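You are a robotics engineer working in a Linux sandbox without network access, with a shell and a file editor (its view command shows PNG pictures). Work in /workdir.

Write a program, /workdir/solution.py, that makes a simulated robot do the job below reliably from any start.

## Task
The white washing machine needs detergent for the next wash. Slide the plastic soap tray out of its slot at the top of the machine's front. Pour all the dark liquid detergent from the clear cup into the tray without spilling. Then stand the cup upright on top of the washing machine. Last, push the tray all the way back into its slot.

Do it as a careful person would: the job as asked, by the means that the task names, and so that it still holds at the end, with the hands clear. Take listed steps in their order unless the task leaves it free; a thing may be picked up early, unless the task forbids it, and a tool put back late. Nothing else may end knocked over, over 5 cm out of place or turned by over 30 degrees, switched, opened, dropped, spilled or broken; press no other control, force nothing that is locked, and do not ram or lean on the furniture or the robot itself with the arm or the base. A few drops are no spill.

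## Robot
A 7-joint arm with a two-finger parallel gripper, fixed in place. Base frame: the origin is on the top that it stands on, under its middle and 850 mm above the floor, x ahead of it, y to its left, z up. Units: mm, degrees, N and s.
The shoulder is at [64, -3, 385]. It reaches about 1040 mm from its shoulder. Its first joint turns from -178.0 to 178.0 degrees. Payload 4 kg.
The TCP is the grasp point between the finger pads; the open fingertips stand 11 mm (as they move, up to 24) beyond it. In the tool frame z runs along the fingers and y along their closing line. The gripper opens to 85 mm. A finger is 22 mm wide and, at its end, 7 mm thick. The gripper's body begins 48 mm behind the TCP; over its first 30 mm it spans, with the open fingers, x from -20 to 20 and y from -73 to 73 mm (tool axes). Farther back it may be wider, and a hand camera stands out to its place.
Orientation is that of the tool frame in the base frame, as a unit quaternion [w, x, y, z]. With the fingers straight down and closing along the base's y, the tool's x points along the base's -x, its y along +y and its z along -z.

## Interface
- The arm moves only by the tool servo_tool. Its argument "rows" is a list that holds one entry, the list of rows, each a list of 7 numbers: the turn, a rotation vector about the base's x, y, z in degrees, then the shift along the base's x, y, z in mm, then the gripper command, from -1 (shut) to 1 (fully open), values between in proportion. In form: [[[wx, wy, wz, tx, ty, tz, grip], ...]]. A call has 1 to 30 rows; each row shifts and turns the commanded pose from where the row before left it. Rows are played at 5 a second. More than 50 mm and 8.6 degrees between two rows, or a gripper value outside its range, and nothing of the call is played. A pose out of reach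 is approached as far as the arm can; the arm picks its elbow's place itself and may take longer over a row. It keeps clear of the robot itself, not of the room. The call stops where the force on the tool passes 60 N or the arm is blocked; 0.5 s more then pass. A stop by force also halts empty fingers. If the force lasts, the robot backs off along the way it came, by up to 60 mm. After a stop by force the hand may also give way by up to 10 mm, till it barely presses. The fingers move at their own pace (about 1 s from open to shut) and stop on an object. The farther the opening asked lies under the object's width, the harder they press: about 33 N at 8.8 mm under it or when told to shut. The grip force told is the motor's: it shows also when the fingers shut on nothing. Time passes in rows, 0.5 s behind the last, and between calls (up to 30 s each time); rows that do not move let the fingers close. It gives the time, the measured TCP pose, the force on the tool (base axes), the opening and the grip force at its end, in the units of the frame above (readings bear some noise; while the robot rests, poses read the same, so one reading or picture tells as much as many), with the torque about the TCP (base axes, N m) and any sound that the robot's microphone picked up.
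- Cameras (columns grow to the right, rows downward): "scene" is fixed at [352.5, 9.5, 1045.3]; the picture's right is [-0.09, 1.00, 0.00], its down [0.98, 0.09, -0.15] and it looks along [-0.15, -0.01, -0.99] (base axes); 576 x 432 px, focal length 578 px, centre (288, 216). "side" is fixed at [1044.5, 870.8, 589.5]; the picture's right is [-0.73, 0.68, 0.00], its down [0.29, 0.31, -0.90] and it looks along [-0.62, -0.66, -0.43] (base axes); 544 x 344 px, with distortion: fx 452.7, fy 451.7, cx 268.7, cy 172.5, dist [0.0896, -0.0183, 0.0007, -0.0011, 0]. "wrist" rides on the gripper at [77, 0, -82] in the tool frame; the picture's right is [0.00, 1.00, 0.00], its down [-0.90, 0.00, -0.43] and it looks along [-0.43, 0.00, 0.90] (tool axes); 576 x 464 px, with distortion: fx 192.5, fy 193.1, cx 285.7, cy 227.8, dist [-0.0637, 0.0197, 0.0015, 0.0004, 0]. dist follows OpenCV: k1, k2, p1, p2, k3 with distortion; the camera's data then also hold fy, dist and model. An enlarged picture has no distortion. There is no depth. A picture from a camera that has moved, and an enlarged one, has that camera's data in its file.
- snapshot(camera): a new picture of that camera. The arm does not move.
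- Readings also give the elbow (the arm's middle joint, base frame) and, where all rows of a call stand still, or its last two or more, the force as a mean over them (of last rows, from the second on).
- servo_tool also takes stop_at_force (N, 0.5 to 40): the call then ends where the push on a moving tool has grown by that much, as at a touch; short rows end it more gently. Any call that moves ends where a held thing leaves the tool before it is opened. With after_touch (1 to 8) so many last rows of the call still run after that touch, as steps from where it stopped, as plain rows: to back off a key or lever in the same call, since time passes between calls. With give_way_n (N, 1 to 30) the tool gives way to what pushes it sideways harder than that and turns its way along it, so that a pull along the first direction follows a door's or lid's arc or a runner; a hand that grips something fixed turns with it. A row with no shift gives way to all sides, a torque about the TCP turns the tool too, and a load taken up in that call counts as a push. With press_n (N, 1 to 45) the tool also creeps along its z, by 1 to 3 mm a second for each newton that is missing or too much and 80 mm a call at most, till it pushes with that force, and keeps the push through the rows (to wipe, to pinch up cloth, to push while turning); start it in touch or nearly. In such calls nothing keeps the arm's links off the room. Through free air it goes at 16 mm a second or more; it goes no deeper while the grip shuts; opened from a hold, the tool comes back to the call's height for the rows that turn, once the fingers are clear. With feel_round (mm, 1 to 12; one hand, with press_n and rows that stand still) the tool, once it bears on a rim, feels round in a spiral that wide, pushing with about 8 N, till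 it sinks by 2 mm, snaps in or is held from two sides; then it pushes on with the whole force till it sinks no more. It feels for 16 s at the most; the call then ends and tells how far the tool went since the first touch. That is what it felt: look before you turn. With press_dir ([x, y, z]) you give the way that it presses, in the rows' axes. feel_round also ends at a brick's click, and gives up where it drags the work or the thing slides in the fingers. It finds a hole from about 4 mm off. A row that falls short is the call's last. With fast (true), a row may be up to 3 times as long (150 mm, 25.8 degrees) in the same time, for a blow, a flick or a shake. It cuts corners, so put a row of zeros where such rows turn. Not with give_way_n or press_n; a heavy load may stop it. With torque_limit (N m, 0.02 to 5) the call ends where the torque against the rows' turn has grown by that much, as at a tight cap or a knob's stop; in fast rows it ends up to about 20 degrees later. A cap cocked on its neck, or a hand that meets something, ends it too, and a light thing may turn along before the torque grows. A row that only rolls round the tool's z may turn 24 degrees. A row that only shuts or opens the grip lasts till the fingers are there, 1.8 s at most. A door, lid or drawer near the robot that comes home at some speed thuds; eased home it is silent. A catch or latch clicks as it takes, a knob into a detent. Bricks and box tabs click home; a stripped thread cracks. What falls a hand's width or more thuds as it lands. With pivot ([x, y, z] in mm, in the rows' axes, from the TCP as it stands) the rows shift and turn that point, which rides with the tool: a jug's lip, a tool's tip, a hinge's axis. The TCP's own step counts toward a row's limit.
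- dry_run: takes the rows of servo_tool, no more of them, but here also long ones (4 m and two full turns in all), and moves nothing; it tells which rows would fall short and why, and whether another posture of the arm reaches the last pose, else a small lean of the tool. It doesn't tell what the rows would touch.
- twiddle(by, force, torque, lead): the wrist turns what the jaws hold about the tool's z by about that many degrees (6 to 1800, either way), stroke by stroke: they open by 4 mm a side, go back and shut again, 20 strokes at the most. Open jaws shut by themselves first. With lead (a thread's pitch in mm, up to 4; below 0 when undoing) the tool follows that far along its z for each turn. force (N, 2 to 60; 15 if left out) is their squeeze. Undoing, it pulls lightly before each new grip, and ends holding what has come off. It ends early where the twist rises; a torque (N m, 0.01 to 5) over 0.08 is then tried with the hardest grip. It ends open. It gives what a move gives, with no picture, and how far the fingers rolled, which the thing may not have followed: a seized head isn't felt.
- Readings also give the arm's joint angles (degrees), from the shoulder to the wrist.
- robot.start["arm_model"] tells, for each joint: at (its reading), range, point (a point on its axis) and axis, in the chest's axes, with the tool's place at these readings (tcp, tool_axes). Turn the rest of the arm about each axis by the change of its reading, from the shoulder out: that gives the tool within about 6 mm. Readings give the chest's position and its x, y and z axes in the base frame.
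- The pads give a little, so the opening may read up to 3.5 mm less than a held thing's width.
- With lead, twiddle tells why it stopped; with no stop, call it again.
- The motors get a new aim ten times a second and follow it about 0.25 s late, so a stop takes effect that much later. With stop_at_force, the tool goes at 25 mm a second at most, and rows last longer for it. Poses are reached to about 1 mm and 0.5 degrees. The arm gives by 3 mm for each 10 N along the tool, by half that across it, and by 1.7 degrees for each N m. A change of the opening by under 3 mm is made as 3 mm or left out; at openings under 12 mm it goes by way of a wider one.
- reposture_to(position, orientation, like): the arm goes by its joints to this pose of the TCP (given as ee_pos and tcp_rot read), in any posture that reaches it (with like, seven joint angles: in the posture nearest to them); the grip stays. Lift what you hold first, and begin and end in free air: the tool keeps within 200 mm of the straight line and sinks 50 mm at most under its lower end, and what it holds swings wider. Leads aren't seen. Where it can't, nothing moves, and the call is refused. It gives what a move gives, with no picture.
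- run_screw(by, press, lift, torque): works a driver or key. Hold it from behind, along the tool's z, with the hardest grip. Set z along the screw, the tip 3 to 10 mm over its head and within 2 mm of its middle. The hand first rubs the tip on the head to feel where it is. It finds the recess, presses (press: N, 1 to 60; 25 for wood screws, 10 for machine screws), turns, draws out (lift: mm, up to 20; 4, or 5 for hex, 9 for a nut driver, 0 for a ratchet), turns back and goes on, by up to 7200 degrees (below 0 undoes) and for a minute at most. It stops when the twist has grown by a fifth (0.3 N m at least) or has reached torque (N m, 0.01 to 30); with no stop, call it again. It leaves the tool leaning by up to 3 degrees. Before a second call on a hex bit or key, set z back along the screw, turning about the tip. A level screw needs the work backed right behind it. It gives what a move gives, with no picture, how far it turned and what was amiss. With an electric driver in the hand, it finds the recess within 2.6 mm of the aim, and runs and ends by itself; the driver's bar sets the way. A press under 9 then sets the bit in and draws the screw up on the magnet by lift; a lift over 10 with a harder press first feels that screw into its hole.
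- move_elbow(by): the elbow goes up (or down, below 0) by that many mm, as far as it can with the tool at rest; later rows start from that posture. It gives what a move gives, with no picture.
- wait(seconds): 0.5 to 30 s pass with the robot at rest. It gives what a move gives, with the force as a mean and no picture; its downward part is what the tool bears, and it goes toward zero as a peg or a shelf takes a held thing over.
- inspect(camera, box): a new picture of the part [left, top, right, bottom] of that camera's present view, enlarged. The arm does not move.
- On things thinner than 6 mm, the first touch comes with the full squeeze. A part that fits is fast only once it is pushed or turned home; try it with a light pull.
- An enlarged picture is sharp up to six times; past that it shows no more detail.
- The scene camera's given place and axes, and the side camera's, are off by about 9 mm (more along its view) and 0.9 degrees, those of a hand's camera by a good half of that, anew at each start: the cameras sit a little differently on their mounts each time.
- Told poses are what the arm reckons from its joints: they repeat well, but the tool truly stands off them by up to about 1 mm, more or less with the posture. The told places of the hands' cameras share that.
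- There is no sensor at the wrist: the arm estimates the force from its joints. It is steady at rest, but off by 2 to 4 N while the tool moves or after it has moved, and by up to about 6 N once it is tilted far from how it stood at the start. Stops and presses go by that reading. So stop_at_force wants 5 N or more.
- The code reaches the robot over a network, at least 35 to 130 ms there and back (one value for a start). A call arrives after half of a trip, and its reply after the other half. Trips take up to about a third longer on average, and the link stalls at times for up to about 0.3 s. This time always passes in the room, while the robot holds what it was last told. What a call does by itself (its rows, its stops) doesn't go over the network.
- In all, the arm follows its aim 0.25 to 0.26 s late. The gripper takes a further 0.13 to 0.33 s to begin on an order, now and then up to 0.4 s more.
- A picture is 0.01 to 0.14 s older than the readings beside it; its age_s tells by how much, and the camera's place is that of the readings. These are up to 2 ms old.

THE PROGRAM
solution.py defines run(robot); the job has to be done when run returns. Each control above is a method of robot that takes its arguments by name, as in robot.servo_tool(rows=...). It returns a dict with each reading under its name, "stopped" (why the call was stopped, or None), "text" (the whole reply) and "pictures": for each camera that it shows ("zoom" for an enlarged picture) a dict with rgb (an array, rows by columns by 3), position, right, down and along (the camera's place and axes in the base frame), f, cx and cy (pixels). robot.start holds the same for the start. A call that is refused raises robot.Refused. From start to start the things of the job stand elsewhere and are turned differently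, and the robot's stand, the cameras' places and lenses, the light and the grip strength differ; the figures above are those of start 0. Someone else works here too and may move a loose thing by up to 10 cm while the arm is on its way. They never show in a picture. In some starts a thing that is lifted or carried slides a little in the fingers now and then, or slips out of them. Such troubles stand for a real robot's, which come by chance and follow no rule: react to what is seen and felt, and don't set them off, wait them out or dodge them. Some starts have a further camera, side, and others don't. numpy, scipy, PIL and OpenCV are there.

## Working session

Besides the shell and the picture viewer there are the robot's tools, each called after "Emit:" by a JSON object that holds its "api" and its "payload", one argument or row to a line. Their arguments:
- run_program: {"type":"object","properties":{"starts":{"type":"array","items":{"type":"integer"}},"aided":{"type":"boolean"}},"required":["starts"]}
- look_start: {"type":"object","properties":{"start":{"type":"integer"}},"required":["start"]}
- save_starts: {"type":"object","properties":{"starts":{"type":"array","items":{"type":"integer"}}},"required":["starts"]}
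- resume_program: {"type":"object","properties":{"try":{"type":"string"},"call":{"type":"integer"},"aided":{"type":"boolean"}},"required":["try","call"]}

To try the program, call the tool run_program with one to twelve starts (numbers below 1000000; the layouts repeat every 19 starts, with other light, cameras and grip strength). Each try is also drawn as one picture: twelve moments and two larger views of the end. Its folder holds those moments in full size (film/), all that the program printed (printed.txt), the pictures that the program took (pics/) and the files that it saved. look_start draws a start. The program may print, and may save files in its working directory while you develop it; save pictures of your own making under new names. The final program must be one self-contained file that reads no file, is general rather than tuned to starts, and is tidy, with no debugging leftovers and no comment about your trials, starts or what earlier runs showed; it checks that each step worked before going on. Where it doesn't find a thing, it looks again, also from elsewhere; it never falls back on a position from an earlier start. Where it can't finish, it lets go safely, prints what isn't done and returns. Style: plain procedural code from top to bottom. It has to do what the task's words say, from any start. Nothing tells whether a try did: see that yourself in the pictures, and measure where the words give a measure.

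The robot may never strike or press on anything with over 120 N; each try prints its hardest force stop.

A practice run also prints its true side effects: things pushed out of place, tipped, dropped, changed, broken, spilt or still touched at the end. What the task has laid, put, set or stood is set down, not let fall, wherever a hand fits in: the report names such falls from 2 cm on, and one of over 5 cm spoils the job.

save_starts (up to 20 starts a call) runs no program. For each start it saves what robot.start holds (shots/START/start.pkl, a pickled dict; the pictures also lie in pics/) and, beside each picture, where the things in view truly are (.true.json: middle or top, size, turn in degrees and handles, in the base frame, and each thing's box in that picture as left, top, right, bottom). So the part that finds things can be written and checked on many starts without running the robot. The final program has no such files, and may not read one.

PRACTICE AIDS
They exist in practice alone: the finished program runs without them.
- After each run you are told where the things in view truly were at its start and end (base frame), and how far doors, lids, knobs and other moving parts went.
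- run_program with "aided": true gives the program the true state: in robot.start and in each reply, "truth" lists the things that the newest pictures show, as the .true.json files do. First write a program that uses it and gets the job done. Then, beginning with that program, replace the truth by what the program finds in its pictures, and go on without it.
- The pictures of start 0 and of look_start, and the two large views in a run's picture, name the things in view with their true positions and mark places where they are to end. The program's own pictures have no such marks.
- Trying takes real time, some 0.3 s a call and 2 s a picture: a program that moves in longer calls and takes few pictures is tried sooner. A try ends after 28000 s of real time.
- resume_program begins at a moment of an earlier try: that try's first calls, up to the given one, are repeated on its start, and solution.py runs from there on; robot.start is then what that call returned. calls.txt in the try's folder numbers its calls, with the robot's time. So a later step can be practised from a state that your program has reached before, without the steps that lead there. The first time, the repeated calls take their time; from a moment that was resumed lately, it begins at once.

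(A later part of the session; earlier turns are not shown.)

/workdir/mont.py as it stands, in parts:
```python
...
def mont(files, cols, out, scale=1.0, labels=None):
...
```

Emit:
{"api": "run_program", "payload": {
  "starts": [1007,1008,1009,1010,1011,1012,1013,1014,1015,1016,1017,1018]
}}

```text
start 1007: the program ran to its end; ended at 240 s after 110 calls; force stops 0; side effects: none; picture: runs/037_start1007/film.png
truly, at the start (base frame, mm): apron washer soap drawer middle [366.0, 93.0, -80.0], slid to 0.0 (shut 0.0, open 200.0); blending cup middle [440.0, -266.0, 48.0], turned -2.0 degrees; apron washer top top [180.0, -105.0, 0.0], turned 180.0 degrees
truly, at the end (base frame, mm): apron washer soap drawer middle [366.0, 93.0, -80.0], slid to 0.0 (shut 0.0, open 200.0); blending cup middle [209.0, -105.0, 48.0], turned -48.0 degrees; apron washer top top [180.0, -105.0, 0.0], turned 180.0 degrees; apron washer program dial middle [185.0, 184.0, -73.0], turned to -0.0 degrees (shut 0.0, open 315.0)
truly, parts that move: apron washer soap drawer slides from 0 (shut) to 200 (open) mm: 0 at the start, 0 to 200 on the way, 0 at the end; apron washer program dial turns from 0 (shut) to 315 (open) degrees: -0 at the start, -0 to -0 on the way, -0 at the end; apron dryer start button slides from 0 (shut) to 2 (open) mm: -0 at the start, -0 to -0 on the way, -0 at the end; apron dryer power button slides from 0 (shut) to 2 (open) mm: -0 at the start, -0 to -0 on the way, -0 at the end; apron washer power button slides from 0 (shut) to 2 (open) mm: -0 at the start, -0 to -0 on the way, -0 at the end; apron dryer program dial turns from 0 (shut) to 315 (open) degrees: -0 at the start, -0 to -0 on the way, -0 at the end; apron washer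 door turns from 0 (shut) to 130 (open) degrees: 0 at the start, 0 to 0 on the way, 0 at the end; apron washer start button slides from 0 (shut) to 2 (open) mm: -0 at the start, -0 to -0 on the way, -0 at the end
The detergent is in the tray, the cup stands on the washer and the tray is shut.

start 1008: the program ran to its end; ended at 227 s after 101 calls; force stops 0; side effects: none; picture: runs/037_start1008/film.png
truly, at the start (base frame, mm): apron washer soap drawer middle [408.0, 277.0, -80.0], slid to 0.0 (shut 0.0, open 200.0); blending cup middle [497.0, 438.0, 48.0], turned -97.0 degrees; apron washer top top [400.0, 548.0, 0.0], turned 45.0 degrees
truly, at the end (base frame, mm): apron washer soap drawer middle [408.0, 277.0, -80.0], slid to 0.0 (shut 0.0, open 200.0); blending cup middle [297.0, 445.0, 48.0], turned -65.0 degrees; apron washer top top [400.0, 548.0, 0.0], turned 45.0 degrees; apron washer program dial middle [601.0, 340.0, -73.0], turned to -0.0 degrees (shut 0.0, open 315.0); sponge middle [509.0, 622.0, 16.0]; apron washer power button middle [704.0, 455.0, -89.0], slid to -0.0 (shut 0.0, open 2.0)
truly, parts that move: apron washer soap drawer slides from 0 (shut) to 200 (open) mm: 0 at the start, 0 to 200 on the way, 0 at the end; apron dryer start button slides from 0 (shut) to 2 (open) mm: -0 at the start, -0 to -0 on the way, -0 at the end; apron dryer power button slides from 0 (shut) to 2 (open) mm: -0 at the start, -0 to -0 on the way, -0 at the end; apron washer program dial turns from 0 (shut) to 315 (open) degrees: -0 at the start, -0 to -0 on the way, -0 at the end; apron washer power button slides from 0 (shut) to 2 (open) mm: -0 at the start, -0 to -0 on the way, -0 at the end; apron dryer program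 dial turns from 0 (shut) to 315 (open) degrees: -0 at the start, -0 to -0 on the way, -0 at the end; apron washer door turns from 0 (shut) to 130 (open) degrees: 0 at the start, 0 to 0 on the way, 0 at the end; apron washer start button slides from 0 (shut) to 2 (open) mm: -0 at the start, -0 to -0 on the way, -0 at the end
The detergent is in the tray, the cup stands on the washer and the tray is shut.

start 1009: the program ran to its end; ended at 234 s after 105 calls; force stops 0; side effects: none; picture: runs/037_start1009/film.png
truly, at the start (base frame, mm): apron washer soap drawer middle [408.0, 348.0, -80.0], slid to 0.0 (shut 0.0, open 200.0); blending cup middle [527.0, 506.0, 48.0], turned -69.0 degrees; apron washer top top [399.0, 619.0, 0.0], turned 45.0 degrees; apron dryer start button middle [354.0, 148.0, -89.0], slid to -0.0 (shut 0.0, open 2.0); apron dryer power button middle [280.0, 73.0, -89.0], slid to -0.0 (shut 0.0, open 2.0)
truly, at the end (base frame, mm): apron washer soap drawer middle [408.0, 348.0, -80.0], slid to 0.0 (shut 0.0, open 200.0); blending cup middle [546.0, 511.0, 48.0], turned -108.0 degrees; apron washer top top [399.0, 619.0, 0.0], turned 45.0 degrees; apron washer program dial middle [601.0, 411.0, -73.0], turned to -0.0 degrees (shut 0.0, open 315.0); sponge middle [423.0, 706.0, 16.0]; apron washer power button middle [704.0, 526.0, -89.0], slid to -0.0 (shut 0.0, open 2.0)
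truly, parts that move: apron washer soap drawer slides from 0 (shut) to 200 (open) mm: 0 at the start, 0 to 200 on the way, 0 at the end; apron dryer start button slides from 0 (shut) to 2 (open) mm: -0 at the start, -0 to -0 on the way, -0 at the end; apron dryer power button slides from 0 (shut) to 2 (open) mm: -0 at the start, -0 to -0 on the way, -0 at the end; apron washer program dial turns from 0 (shut) to 315 (open) degrees: -0 at the start, -0 to -0 on the way, -0 at the end; apron washer power button slides from 0 (shut) to 2 (open) mm: -0 at the start, -0 to -0 on the way, -0 at the end; apron washer door turns from 0 (shut) to 130 (open) degrees: 0 at the start, 0 to 0 on the way, 0 at the end; apron dryer program dial turns from 0 (shut) to 315 (open) degrees: -0 at the start, -0 to -0 on the way, -0 at the end; apron washer start button slides from 0 (shut) to 2 (open) mm: -0 at the start, -0 to -0 on the way, -0 at the end
The detergent is in the tray, the cup stands on the washer and the tray is shut.

start 1010: the program ran to its end; ended at 244 s after 106 calls; force stops 0; side effects: none; picture: runs/037_start1010/film.png
truly, at the start (base frame, mm): apron washer soap drawer middle [479.0, 277.0, -80.0], slid to 0.0 (shut 0.0, open 200.0); blending cup middle [395.0, 316.0, 48.0], turned -100.0 degrees; apron washer top top [470.0, 548.0, 0.0], turned 45.0 degrees; apron dryer start button middle [425.0, 77.0, -89.0], slid to -0.0 (shut 0.0, open 2.0); apron washer program dial middle [671.0, 340.0, -73.0], turned to -0.0 degrees (shut 0.0, open 315.0)
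truly, at the end (base frame, mm): apron washer soap drawer middle [479.0, 277.0, -80.0], slid to 0.0 (shut 0.0, open 200.0); blending cup middle [364.0, 618.0, 48.0], turned -142.0 degrees; apron washer top top [470.0, 548.0, 0.0], turned 45.0 degrees; apron washer program dial middle [671.0, 340.0, -73.0], turned to -0.0 degrees (shut 0.0, open 315.0); apron dryer start button middle [425.0, 77.0, -89.0], slid to -0.0 (shut 0.0, open 2.0); sponge middle [609.0, 593.0, 16.0]; apron dryer power button middle [351.0, 3.0, -89.0], slid to -0.0 (shut 0.0, open 2.0); apron washer power button middle [775.0, 455.0, -89.0], slid to -0.0 (shut 0.0, open 2.0)
truly, parts that move: apron washer soap drawer slides from 0 (shut) to 200 (open) mm: 0 at the start, 0 to 200 on the way, 0 at the end; apron dryer start button slides from 0 (shut) to 2 (open) mm: -0 at the start, -0 to -0 on the way, -0 at the end; apron washer program dial turns from 0 (shut) to 315 (open) degrees: -0 at the start, -0 to -0 on the way, -0 at the end; apron dryer power button slides from 0 (shut) to 2 (open) mm: -0 at the start, -0 to -0 on the way, -0 at the end; apron washer power button slides from 0 (shut) to 2 (open) mm: -0 at the start, -0 to -0 on the way, -0 at the end; apron washer start button slides from 0 (shut) to 2 (open) mm: -0 at the start, -0 to -0 on the way, -0 at the end; apron washer door turns from 0 (shut) to 130 (open) degrees: 0 at the start, 0 to 0 on the way, 0 at the end; apron dryer program dial turns from 0 (shut) to 315 (open) degrees: -0 at the start, -0 to -0 on the way, -0 at the end
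The detergent is in the tray, the cup stands on the washer and the tray is shut.

start 1011: the program ran to its end; ended at 233 s after 107 calls; force stops 0; side effects: none; picture: runs/037_start1011/film.png
truly, at the start (base frame, mm): apron washer soap drawer middle [444.0, 242.0, -80.0], slid to 0.0 (shut 0.0, open 200.0); blending cup middle [388.0, 490.0, 48.0], turned 91.0 degrees; apron washer top top [435.0, 513.0, 0.0], turned 45.0 degrees; apron dryer start button middle [390.0, 42.0, -89.0], slid to -0.0 (shut 0.0, open 2.0); apron dryer power button middle [316.0, -33.0, -89.0], slid to -0.0 (shut 0.0, open 2.0)
truly, at the end (base frame, mm): apron washer soap drawer middle [444.0, 242.0, -80.0], slid to 0.0 (shut 0.0, open 200.0); blending cup middle [284.0, 529.0, 48.0], turned 98.0 degrees; apron washer top top [435.0, 513.0, 0.0], turned 45.0 degrees; apron washer program dial middle [636.0, 305.0, -73.0], turned to -0.0 degrees (shut 0.0, open 315.0); apron dryer start button middle [390.0, 42.0, -89.0], slid to -0.0 (shut 0.0, open 2.0); sponge middle [554.0, 578.0, 16.0]; apron dryer power button middle [316.0, -33.0, -89.0], slid to -0.0 (shut 0.0, open 2.0); apron washer power button middle [740.0, 420.0, -89.0], slid to -0.0 (shut 0.0, open 2.0)
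truly, parts that move: apron washer soap drawer slides from 0 (shut) to 200 (open) mm: 0 at the start, 0 to 200 on the way, 0 at the end; apron dryer start button slides from 0 (shut) to 2 (open) mm: -0 at the start, -0 to -0 on the way, -0 at the end; apron dryer power button slides from 0 (shut) to 2 (open) mm: -0 at the start, -0 to -0 on the way, -0 at the end; apron washer program dial turns from 0 (shut) to 315 (open) degrees: -0 at the start, -0 to -0 on the way, -0 at the end; apron washer power button slides from 0 (shut) to 2 (open) mm: -0 at the start, -0 to -0 on the way, -0 at the end; apron dryer program dial turns from 0 (shut) to 315 (open) degrees: -0 at the start, -0 to -0 on the way, -0 at the end; apron washer door turns from 0 (shut) to 130 (open) degrees: 0 at the start, 0 to 0 on the way, 0 at the end; apron washer start button slides from 0 (shut) to 2 (open) mm: -0 at the start, -0 to -0 on the way, -0 at the end
The detergent is in the tray, the cup stands on the washer and the tray is shut.

start 1012: the program ran to its end; ended at 231 s after 105 calls; force stops 0; side effects: none; picture: runs/037_start1012/film.png
truly, at the start (base frame, mm): apron washer soap drawer middle [534.0, -143.0, -80.0], slid to 0.0 (shut 0.0, open 200.0); blending cup middle [523.0, -168.0, 48.0], turned 13.0 degrees; apron washer top top [720.0, 55.0, 0.0], turned 0.0 degrees; apron dryer start button middle [355.0, -246.0, -89.0], slid to -0.0 (shut 0.0, open 2.0); apron dryer power button middle [250.0, -246.0, -89.0], slid to -0.0 (shut 0.0, open 2.0)
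truly, at the end (base frame, mm): apron washer soap drawer middle [534.0, -143.0, -80.0], slid to 0.0 (shut 0.0, open 200.0); blending cup middle [631.0, 55.0, 48.0], turned 26.0 degrees; apron washer top top [720.0, 55.0, 0.0], turned 0.0 degrees; apron washer program dial middle [715.0, -235.0, -73.0], turned to -0.0 degrees (shut 0.0, open 315.0); apron dryer start button middle [355.0, -246.0, -89.0], slid to -0.0 (shut 0.0, open 2.0); apron dryer power button middle [250.0, -246.0, -89.0], slid to -0.0 (shut 0.0, open 2.0); apron washer power button middle [870.0, -227.0, -89.0], slid to -0.0 (shut 0.0, open 2.0)
truly, parts that move: apron washer soap drawer slides from 0 (shut) to 200 (open) mm: 0 at the start, 0 to 200 on the way, 0 at the end; apron dryer start button slides from 0 (shut) to 2 (open) mm: -0 at the start, -0 to -0 on the way, -0 at the end; apron dryer power button slides from 0 (shut) to 2 (open) mm: -0 at the start, -0 to -0 on the way, -0 at the end; apron washer program dial turns from 0 (shut) to 315 (open) degrees: -0 at the start, -0 to -0 on the way, -0 at the end; apron washer power button slides from 0 (shut) to 2 (open) mm: -0 at the start, -0 to -0 on the way, -0 at the end; apron dryer program dial turns from 0 (shut) to 315 (open) degrees: -0 at the start, -0 to -0 on the way, -0 at the end; apron washer door turns from 0 (shut) to 130 (open) degrees: 0 at the start, 0 to 0 on the way, 0 at the end; apron washer start button slides from 0 (shut) to 2 (open) mm: -0 at the start, -0 to -0 on the way, -0 at the end
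The detergent is in the tray, the cup stands on the washer and the tray is shut.

start 1013: the program ran to its end; ended at 230 s after 103 calls; force stops 0; side effects: none; picture: runs/037_start1013/film.png
truly, at the start (base frame, mm): apron washer soap drawer middle [444.0, 312.0, -80.0], slid to 0.0 (shut 0.0, open 200.0); blending cup middle [215.0, 586.0, 48.0], turned 171.0 degrees; apron washer top top [435.0, 583.0, 0.0], turned 45.0 degrees; apron dryer start button middle [390.0, 112.0, -89.0], slid to -0.0 (shut 0.0, open 2.0); apron dryer power button middle [316.0, 38.0, -89.0], slid to -0.0 (shut 0.0, open 2.0)
truly, at the end (base frame, mm): apron washer soap drawer middle [444.0, 312.0, -80.0], slid to 0.0 (shut 0.0, open 200.0); blending cup middle [462.0, 611.0, 48.0], turned 110.0 degrees; apron washer top top [435.0, 583.0, 0.0], turned 45.0 degrees; apron washer program dial middle [636.0, 375.0, -73.0], turned to -0.0 degrees (shut 0.0, open 315.0)
truly, parts that move: apron washer soap drawer slides from 0 (shut) to 200 (open) mm: 0 at the start, 0 to 200 on the way, 0 at the end; apron dryer start button slides from 0 (shut) to 2 (open) mm: -0 at the start, -0 to -0 on the way, -0 at the end; apron dryer power button slides from 0 (shut) to 2 (open) mm: -0 at the start, -0 to -0 on the way, -0 at the end; apron washer program dial turns from 0 (shut) to 315 (open) degrees: -0 at the start, -0 to -0 on the way, -0 at the end; apron washer power button slides from 0 (shut) to 2 (open) mm: -0 at the start, -0 to -0 on the way, -0 at the end; apron dryer program dial turns from 0 (shut) to 315 (open) degrees: -0 at the start, -0 to -0 on the way, -0 at the end; apron washer door turns from 0 (shut) to 130 (open) degrees: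 0 at the start, 0 to 0 on the way, 0 at the end; apron washer start button slides from 0 (shut) to 2 (open) mm: -0 at the start, -0 to -0 on the way, -0 at the end
The detergent is in the tray, the cup stands on the washer and the tray is shut.

start 1014: the program ran to its end; ended at 228 s after 100 calls; force stops 0; side effects: none; picture: runs/037_start1014/film.png
truly, at the start (base frame, mm): apron washer soap drawer middle [534.0, -43.0, -80.0], slid to 0.0 (shut 0.0, open 200.0); blending cup middle [592.0, 88.0, 48.0], turned 87.0 degrees; apron washer top top [720.0, 155.0, 0.0], turned 0.0 degrees; apron dryer start button middle [355.0, -146.0, -89.0], slid to -0.0 (shut 0.0, open 2.0)
truly, at the end (base frame, mm): apron washer soap drawer middle [534.0, -43.0, -80.0], slid to 0.0 (shut 0.0, open 200.0); blending cup middle [691.0, 153.0, 48.0], turned 72.0 degrees; apron washer top top [720.0, 155.0, 0.0], turned 0.0 degrees; apron washer program dial middle [715.0, -135.0, -73.0], turned to -0.0 degrees (shut 0.0, open 315.0); apron dryer start button middle [355.0, -146.0, -89.0], slid to -0.0 (shut 0.0, open 2.0); apron dryer power button middle [250.0, -146.0, -89.0], slid to -0.0 (shut 0.0, open 2.0); apron washer power button middle [870.0, -127.0, -89.0], slid to -0.0 (shut 0.0, open 2.0)
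truly, parts that move: apron washer soap drawer slides from 0 (shut) to 200 (open) mm: 0 at the start, 0 to 200 on the way, 0 at the end; apron dryer start button slides from 0 (shut) to 2 (open) mm: -0 at the start, -0 to -0 on the way, -0 at the end; apron washer program dial turns from 0 (shut) to 315 (open) degrees: -0 at the start, -0 to -0 on the way, -0 at the end; apron dryer power button slides from 0 (shut) to 2 (open) mm: -0 at the start, -0 to -0 on the way, -0 at the end; apron washer power button slides from 0 (shut) to 2 (open) mm: -0 at the start, -0 to -0 on the way, -0 at the end; apron washer start button slides from 0 (shut) to 2 (open) mm: -0 at the start, -0 to -0 on the way, -0 at the end; apron washer door turns from 0 (shut) to 130 (open) degrees: 0 at the start, 0 to 0 on the way, 0 at the end; apron dryer program dial turns from 0 (shut) to 315 (open) degrees: -0 at the start, -0 to -0 on the way, -0 at the end
The detergent is in the tray, the cup stands on the washer and the tray is shut.

start 1015: the program ran to its end; ended at 240 s after 107 calls; force stops 0; side effects: none; picture: runs/037_start1015/film.png
truly, at the start (base frame, mm): apron washer soap drawer middle [373.0, 312.0, -80.0], slid to 0.0 (shut 0.0, open 200.0); blending cup middle [252.0, 400.0, 48.0], turned 28.0 degrees; apron washer top top [364.0, 583.0, 0.0], turned 45.0 degrees; apron dryer start button middle [319.0, 112.0, -89.0], slid to -0.0 (shut 0.0, open 2.0); apron dryer power button middle [245.0, 38.0, -89.0], slid to -0.0 (shut 0.0, open 2.0); apron washer program dial middle [565.0, 375.0, -73.0], turned to -0.0 degrees (shut 0.0, open 315.0)
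truly, at the end (base frame, mm): apron washer soap drawer middle [373.0, 312.0, -80.0], slid to 0.0 (shut 0.0, open 200.0); blending cup middle [213.0, 612.0, 48.0], turned 4.0 degrees; apron washer top top [364.0, 583.0, 0.0], turned 45.0 degrees; apron washer program dial middle [565.0, 375.0, -73.0], turned to -0.0 degrees (shut 0.0, open 315.0); apron dryer start button middle [319.0, 112.0, -89.0], slid to -0.0 (shut 0.0, open 2.0); sponge middle [483.0, 649.0, 16.0]; apron dryer power button middle [245.0, 38.0, -89.0], slid to -0.0 (shut 0.0, open 2.0); apron washer power button middle [669.0, 491.0, -89.0], slid to -0.0 (shut 0.0, open 2.0)
truly, parts that move: apron washer soap drawer slides from 0 (shut) to 200 (open) mm: 0 at the start, 0 to 200 on the way, 0 at the end; apron dryer start button slides from 0 (shut) to 2 (open) mm: -0 at the start, -0 to -0 on the way, -0 at the end; apron dryer power button slides from 0 (shut) to 2 (open) mm: -0 at the start, -0 to -0 on the way, -0 at the end; apron washer program dial turns from 0 (shut) to 315 (open) degrees: -0 at the start, -0 to -0 on the way, -0 at the end; apron washer power button slides from 0 (shut) to 2 (open) mm: -0 at the start, -0 to -0 on the way, -0 at the end; apron washer start button slides from 0 (shut) to 2 (open) mm: -0 at the start, -0 to -0 on the way, -0 at the end; apron washer door turns from 0 (shut) to 130 (open) degrees: 0 at the start, 0 to 0 on the way, 0 at the end; apron dryer program dial turns from 0 (shut) to 315 (open) degrees: -0 at the start, -0 to -0 on the way, -0 at the end
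The detergent is in the tray, the cup stands on the washer and the tray is shut.

start 1016: the program ran to its end; ended at 255 s after 111 calls; force stops 0; side effects: none; picture: runs/037_start1016/film.png
truly, at the start (base frame, mm): apron washer soap drawer middle [408.0, 348.0, -80.0], slid to 0.0 (shut 0.0, open 200.0); blending cup middle [589.0, 649.0, 48.0], turned 126.0 degrees; apron washer top top [399.0, 619.0, 0.0], turned 45.0 degrees; paint rag middle [37.0, 529.0, 590.0], its own corners [[-30.0, 443.0, 448.0], [124.0, 594.0, 445.0], [94.0, 621.0, 504.0], [-56.0, 465.0, 505.0]], 11% lying open
truly, at the end (base frame, mm): apron washer soap drawer middle [408.0, 348.0, -80.0], slid to 0.0 (shut 0.0, open 200.0); blending cup middle [375.0, 594.0, 48.0], turned 142.0 degrees; apron washer top top [399.0, 619.0, 0.0], turned 45.0 degrees; apron washer program dial middle [601.0, 411.0, -73.0], turned to -0.0 degrees (shut 0.0, open 315.0); apron dryer start button middle [354.0, 148.0, -89.0], slid to -0.0 (shut 0.0, open 2.0); apron dryer power button middle [280.0, 73.0, -89.0], slid to -0.0 (shut 0.0, open 2.0); apron washer power button middle [704.0, 526.0, -89.0], slid to -0.0 (shut 0.0, open 2.0)
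truly, parts that move: apron washer soap drawer slides from 0 (shut) to 200 (open) mm: 0 at the start, 0 to 200 on the way, 0 at the end; apron washer program dial turns from 0 (shut) to 315 (open) degrees: -0 at the start, -0 to -0 on the way, -0 at the end; apron dryer start button slides from 0 (shut) to 2 (open) mm: -0 at the start, -0 to -0 on the way, -0 at the end; apron dryer power button slides from 0 (shut) to 2 (open) mm: -0 at the start, -0 to -0 on the way, -0 at the end; apron washer power button slides from 0 (shut) to 2 (open) mm: -0 at the start, -0 to -0 on the way, -0 at the end; apron washer start button slides from 0 (shut) to 2 (open) mm: -0 at the start, -0 to -0 on the way, -0 at the end; apron washer door turns from 0 (shut) to 130 (open) degrees: 0 at the start, 0 to 0 on the way, 0 at the end; apron dryer program dial turns from 0 (shut) to 315 (open) degrees: -0 at the start, -0 to -0 on the way, -0 at the end
The detergent is in the tray, the cup stands on the washer and the tray is shut.

start 1017: the program ran to its end; ended at 238 s after 108 calls; force stops 0; side effects: none; picture: runs/037_start1017/film.png
truly, at the start (base frame, mm): apron washer soap drawer middle [444.0, 242.0, -80.0], slid to 0.0 (shut 0.0, open 200.0); blending cup middle [657.0, 598.0, 48.0], turned -59.0 degrees; apron washer top top [435.0, 513.0, 0.0], turned 45.0 degrees; apron dryer start button middle [390.0, 42.0, -89.0], slid to -0.0 (shut 0.0, open 2.0); apron dryer power button middle [316.0, -33.0, -89.0], slid to -0.0 (shut 0.0, open 2.0); apron washer program dial middle [636.0, 305.0, -73.0], turned to -0.0 degrees (shut 0.0, open 315.0)
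truly, at the end (base frame, mm): apron washer soap drawer middle [444.0, 242.0, -80.0], slid to 0.0 (shut 0.0, open 200.0); blending cup middle [414.0, 493.0, 48.0], turned -45.0 degrees; apron washer top top [435.0, 513.0, 0.0], turned 45.0 degrees; apron washer program dial middle [636.0, 305.0, -73.0], turned to -0.0 degrees (shut 0.0, open 315.0); apron dryer start button middle [390.0, 42.0, -89.0], slid to -0.0 (shut 0.0, open 2.0); apron dryer power button middle [316.0, -33.0, -89.0], slid to -0.0 (shut 0.0, open 2.0); apron washer power button middle [740.0, 420.0, -89.0], slid to -0.0 (shut 0.0, open 2.0)
truly, parts that move: apron washer soap drawer slides from 0 (shut) to 200 (open) mm: 0 at the start, 0 to 200 on the way, 0 at the end; apron dryer start button slides from 0 (shut) to 2 (open) mm: -0 at the start, -0 to -0 on the way, -0 at the end; apron dryer power button slides from 0 (shut) to 2 (open) mm: -0 at the start, -0 to -0 on the way, -0 at the end; apron washer program dial turns from 0 (shut) to 315 (open) degrees: -0 at the start, -0 to -0 on the way, -0 at the end; apron washer power button slides from 0 (shut) to 2 (open) mm: -0 at the start, -0 to -0 on the way, -0 at the end; apron washer start button slides from 0 (shut) to 2 (open) mm: -0 at the start, -0 to -0 on the way, -0 at the end; apron washer door turns from 0 (shut) to 130 (open) degrees: 0 at the start, 0 to 0 on the way, 0 at the end; apron dryer program dial turns from 0 (shut) to 315 (open) degrees: -0 at the start, -0 to -0 on the way, -0 at the end
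The detergent is in the tray, the cup stands on the washer and the tray is shut.

start 1018: the program ran to its end; ended at 259 s after 122 calls; force stops 0; side effects: none; picture: runs/037_start1018/film.png
truly, at the start (base frame, mm): apron washer soap drawer middle [193.0, 324.0, -80.0], slid to 0.0 (shut 0.0, open 200.0); blending cup middle [301.0, 165.0, 48.0], turned 97.0 degrees; apron washer top top [202.0, 53.0, 0.0], turned -135.0 degrees; paint rag middle [564.0, 143.0, 590.0], its own corners [[631.0, 229.0, 448.0], [477.0, 78.0, 445.0], [507.0, 50.0, 504.0], [657.0, 207.0, 505.0]], 11% lying open
truly, at the end (base frame, mm): apron washer soap drawer middle [193.0, 324.0, -80.0], slid to 0.0 (shut 0.0, open 200.0); blending cup middle [305.0, 155.0, 48.0], turned 72.0 degrees; apron washer top top [202.0, 53.0, 0.0], turned -135.0 degrees; apron washer program dial middle [0.0, 261.0, -73.0], turned to -0.0 degrees (shut 0.0, open 315.0); apron dryer start button middle [247.0, 524.0, -89.0], slid to -0.0 (shut 0.0, open 2.0); sponge middle [173.0, -39.0, 16.0]; apron dryer power button middle [321.0, 598.0, -89.0], slid to -0.0 (shut 0.0, open 2.0)
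truly, parts that move: apron washer soap drawer slides from 0 (shut) to 200 (open) mm: 0 at the start, 0 to 200 on the way, 0 at the end; apron dryer start button slides from 0 (shut) to 2 (open) mm: -0 at the start, -0 to -0 on the way, -0 at the end; apron dryer power button slides from 0 (shut) to 2 (open) mm: -0 at the start, -0 to -0 on the way, -0 at the end; apron washer program dial turns from 0 (shut) to 315 (open) degrees: -0 at the start, -0 to -0 on the way, -0 at the end; apron washer door turns from 0 (shut) to 130 (open) degrees: 0 at the start, 0 to 0 on the way, 0 at the end; apron dryer program dial turns from 0 (shut) to 315 (open) degrees: -0 at the start, -0 to -0 on the way, -0 at the end; apron dryer water tank slides from 0 (shut) to 200 (open) mm: 0 at the start, 0 to 0 on the way, 0 at the end; apron washer power button slides from 0 (shut) to 2 (open) mm: -0 at the start, -0 to -0 on the way, -0 at the end
The detergent is in the tray, the cup stands on the washer and the tray is shut.
```

```bash
cd /workdir && cmp solution.py runs/037_start1007/solution.py && echo same && ls runs/037_start1007 runs/037_start1007/pics runs/037_start1007/film | tr '\n' ' '; cat mont.py; for d in runs/037_start*; do echo $d $(ls $d/pics/*.png | wc -l) $(grep -c . $d/calls.txt); done
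```

```text
same
runs/037_start1007: calls.txt film film.png pics printed.txt solution.py  runs/037_start1007/film: 00_0s.png 01_14s.png 02_32s.png 03_44s.png 04_63s.png 05_88s.png 06_106s.png 07_127s.png 08_158s.png 09_171s.png 10_203s.png 11_240s.png  runs/037_start1007/pics: 000_scene.json 000_scene.png 000_side.json 000_side.png 000_wrist.json 000_wrist.png 004_wrist.json 004_wrist.png 006_scene.json 006_scene.png 014_wrist.json 014_wrist.png 038_wrist.json 038_wrist.png 056_wrist.json 056_wrist.png 058_scene.json 058_scene.png 066_wrist.json 066_wrist.png 070_wrist.json 070_wrist.png 073_wrist.json 073_wrist.png 077_wrist.json 077_wrist.png 101_scene.json 101_scene.png 109_wrist.json 109_wrist.png 111_wrist.json 111_wrist.png 120_wrist.json 120_wrist.png 137_wrist.json 137_wrist.png import sys, cv2, numpy as np
def mont(files, cols, out, scale=1.0, labels=None):
    ims=[cv2.imread(f) if isinstance(f,str) else f for f in files]
    h=max(i.shape[0] for i in ims); w=max(i.shape[1] for i in ims)
    rows=(len(ims)+cols-1)//cols
    M=np.zeros((rows*h,cols*w,3),np.uint8)
    for k,i in enumerate(ims):
        r,c=divmod(k,cols); i=i.copy()
        cv2.putText(i,str(labels[k] if labels else k),(5,20),0,0.7,(0,0,255),2)
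        M[r*h:r*h+i.shape[0],c*w:c*w+i.shape[1]]=i
    if scale!=1: M=cv2.resize(M,None,fx=scale,fy=scale,interpolation=cv2.INTER_AREA)
    cv2.imwrite(out,M)
if __name__=='__main__':
    mont(sys.argv[4:],int(sys.argv[2]),sys.argv[1],float(sys.argv[3]),[f.split('/')[-1][:12] for f in sys.argv[4:]])
runs/037_start1007 18 110
runs/037_start1008 16 101
runs/037_start1009 16 105
runs/037_start1010 16 106
runs/037_start1011 16 107
runs/037_start1012 16 105
runs/037_start1013 16 103
runs/037_start1014 16 100
runs/037_start1015 16 107
runs/037_start1016 16 111
runs/037_start1017 16 108
runs/037_start1018 18 122
```

View /workdir/runs/037_start1018/film.png

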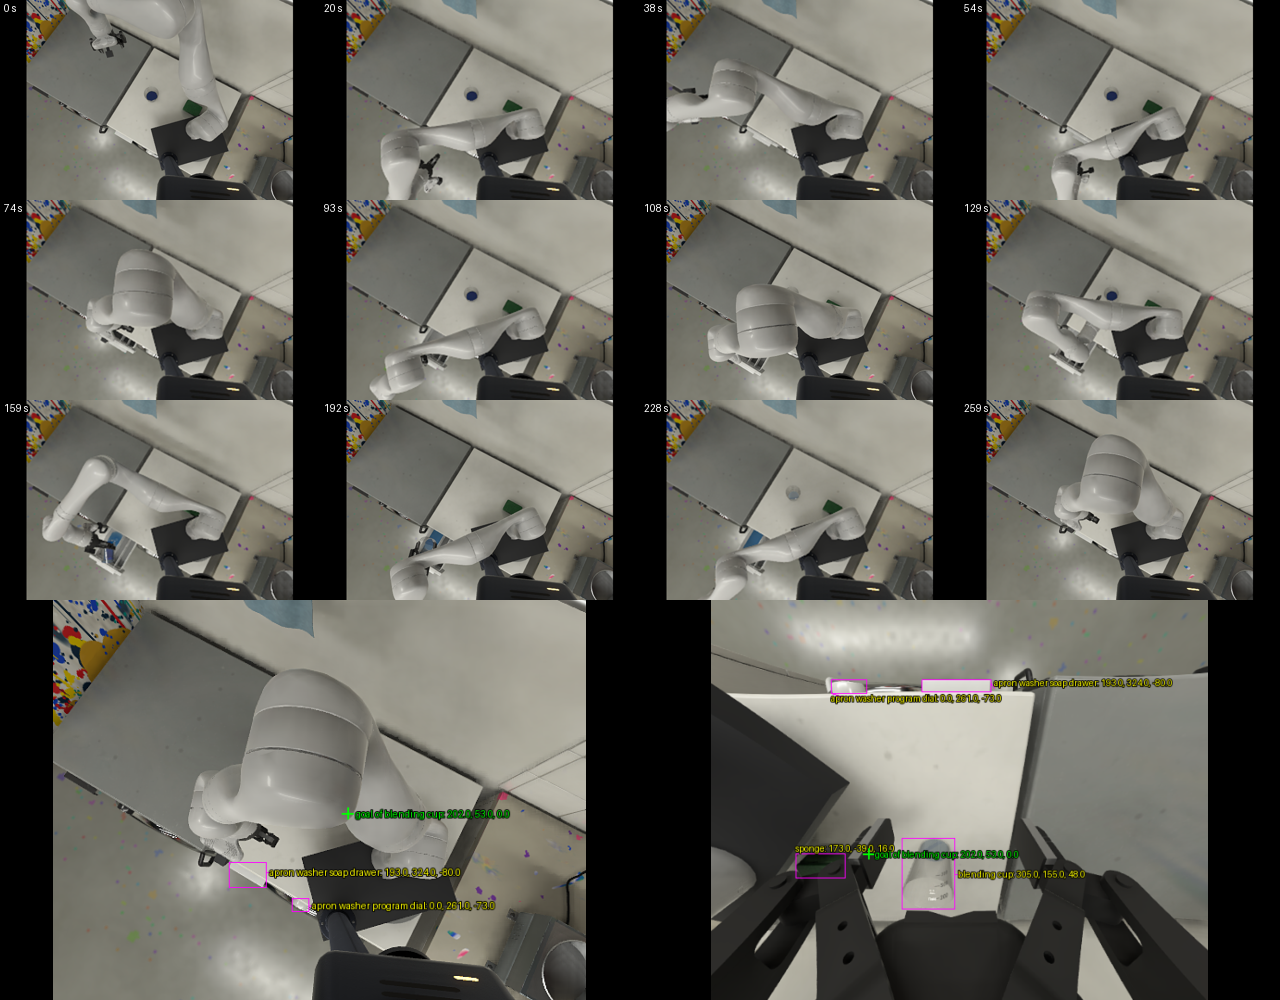

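```bash
cd /workdir && cat > chk.py <<'E'
import sys,glob,cv2,numpy as np
from mont import mont
ims=[];labs=[]
for d in sorted(glob.glob(sys.argv[1])):
    w=sorted(glob.glob(d+'/pics/*_wrist.png'))
    s=sorted(glob.glob(d+'/pics/*_scene.png'))[-1]
    after=[f for f in w if f.split('/')[-1]>s.split('/')[-1]]
    a=cv2.imread(w[-2])[40:340,140:440]; b=cv2.imread(after[0])[110:410,170:410]
    ims.append(np.hstack([a,b])); labs.append(d.split('start')[-1])
mont(ims,3,'v/a.png',float(sys.argv[2]),labs)
E
python3 chk.py 'runs/037_start*' 1.0
```

```text
(no output)
```

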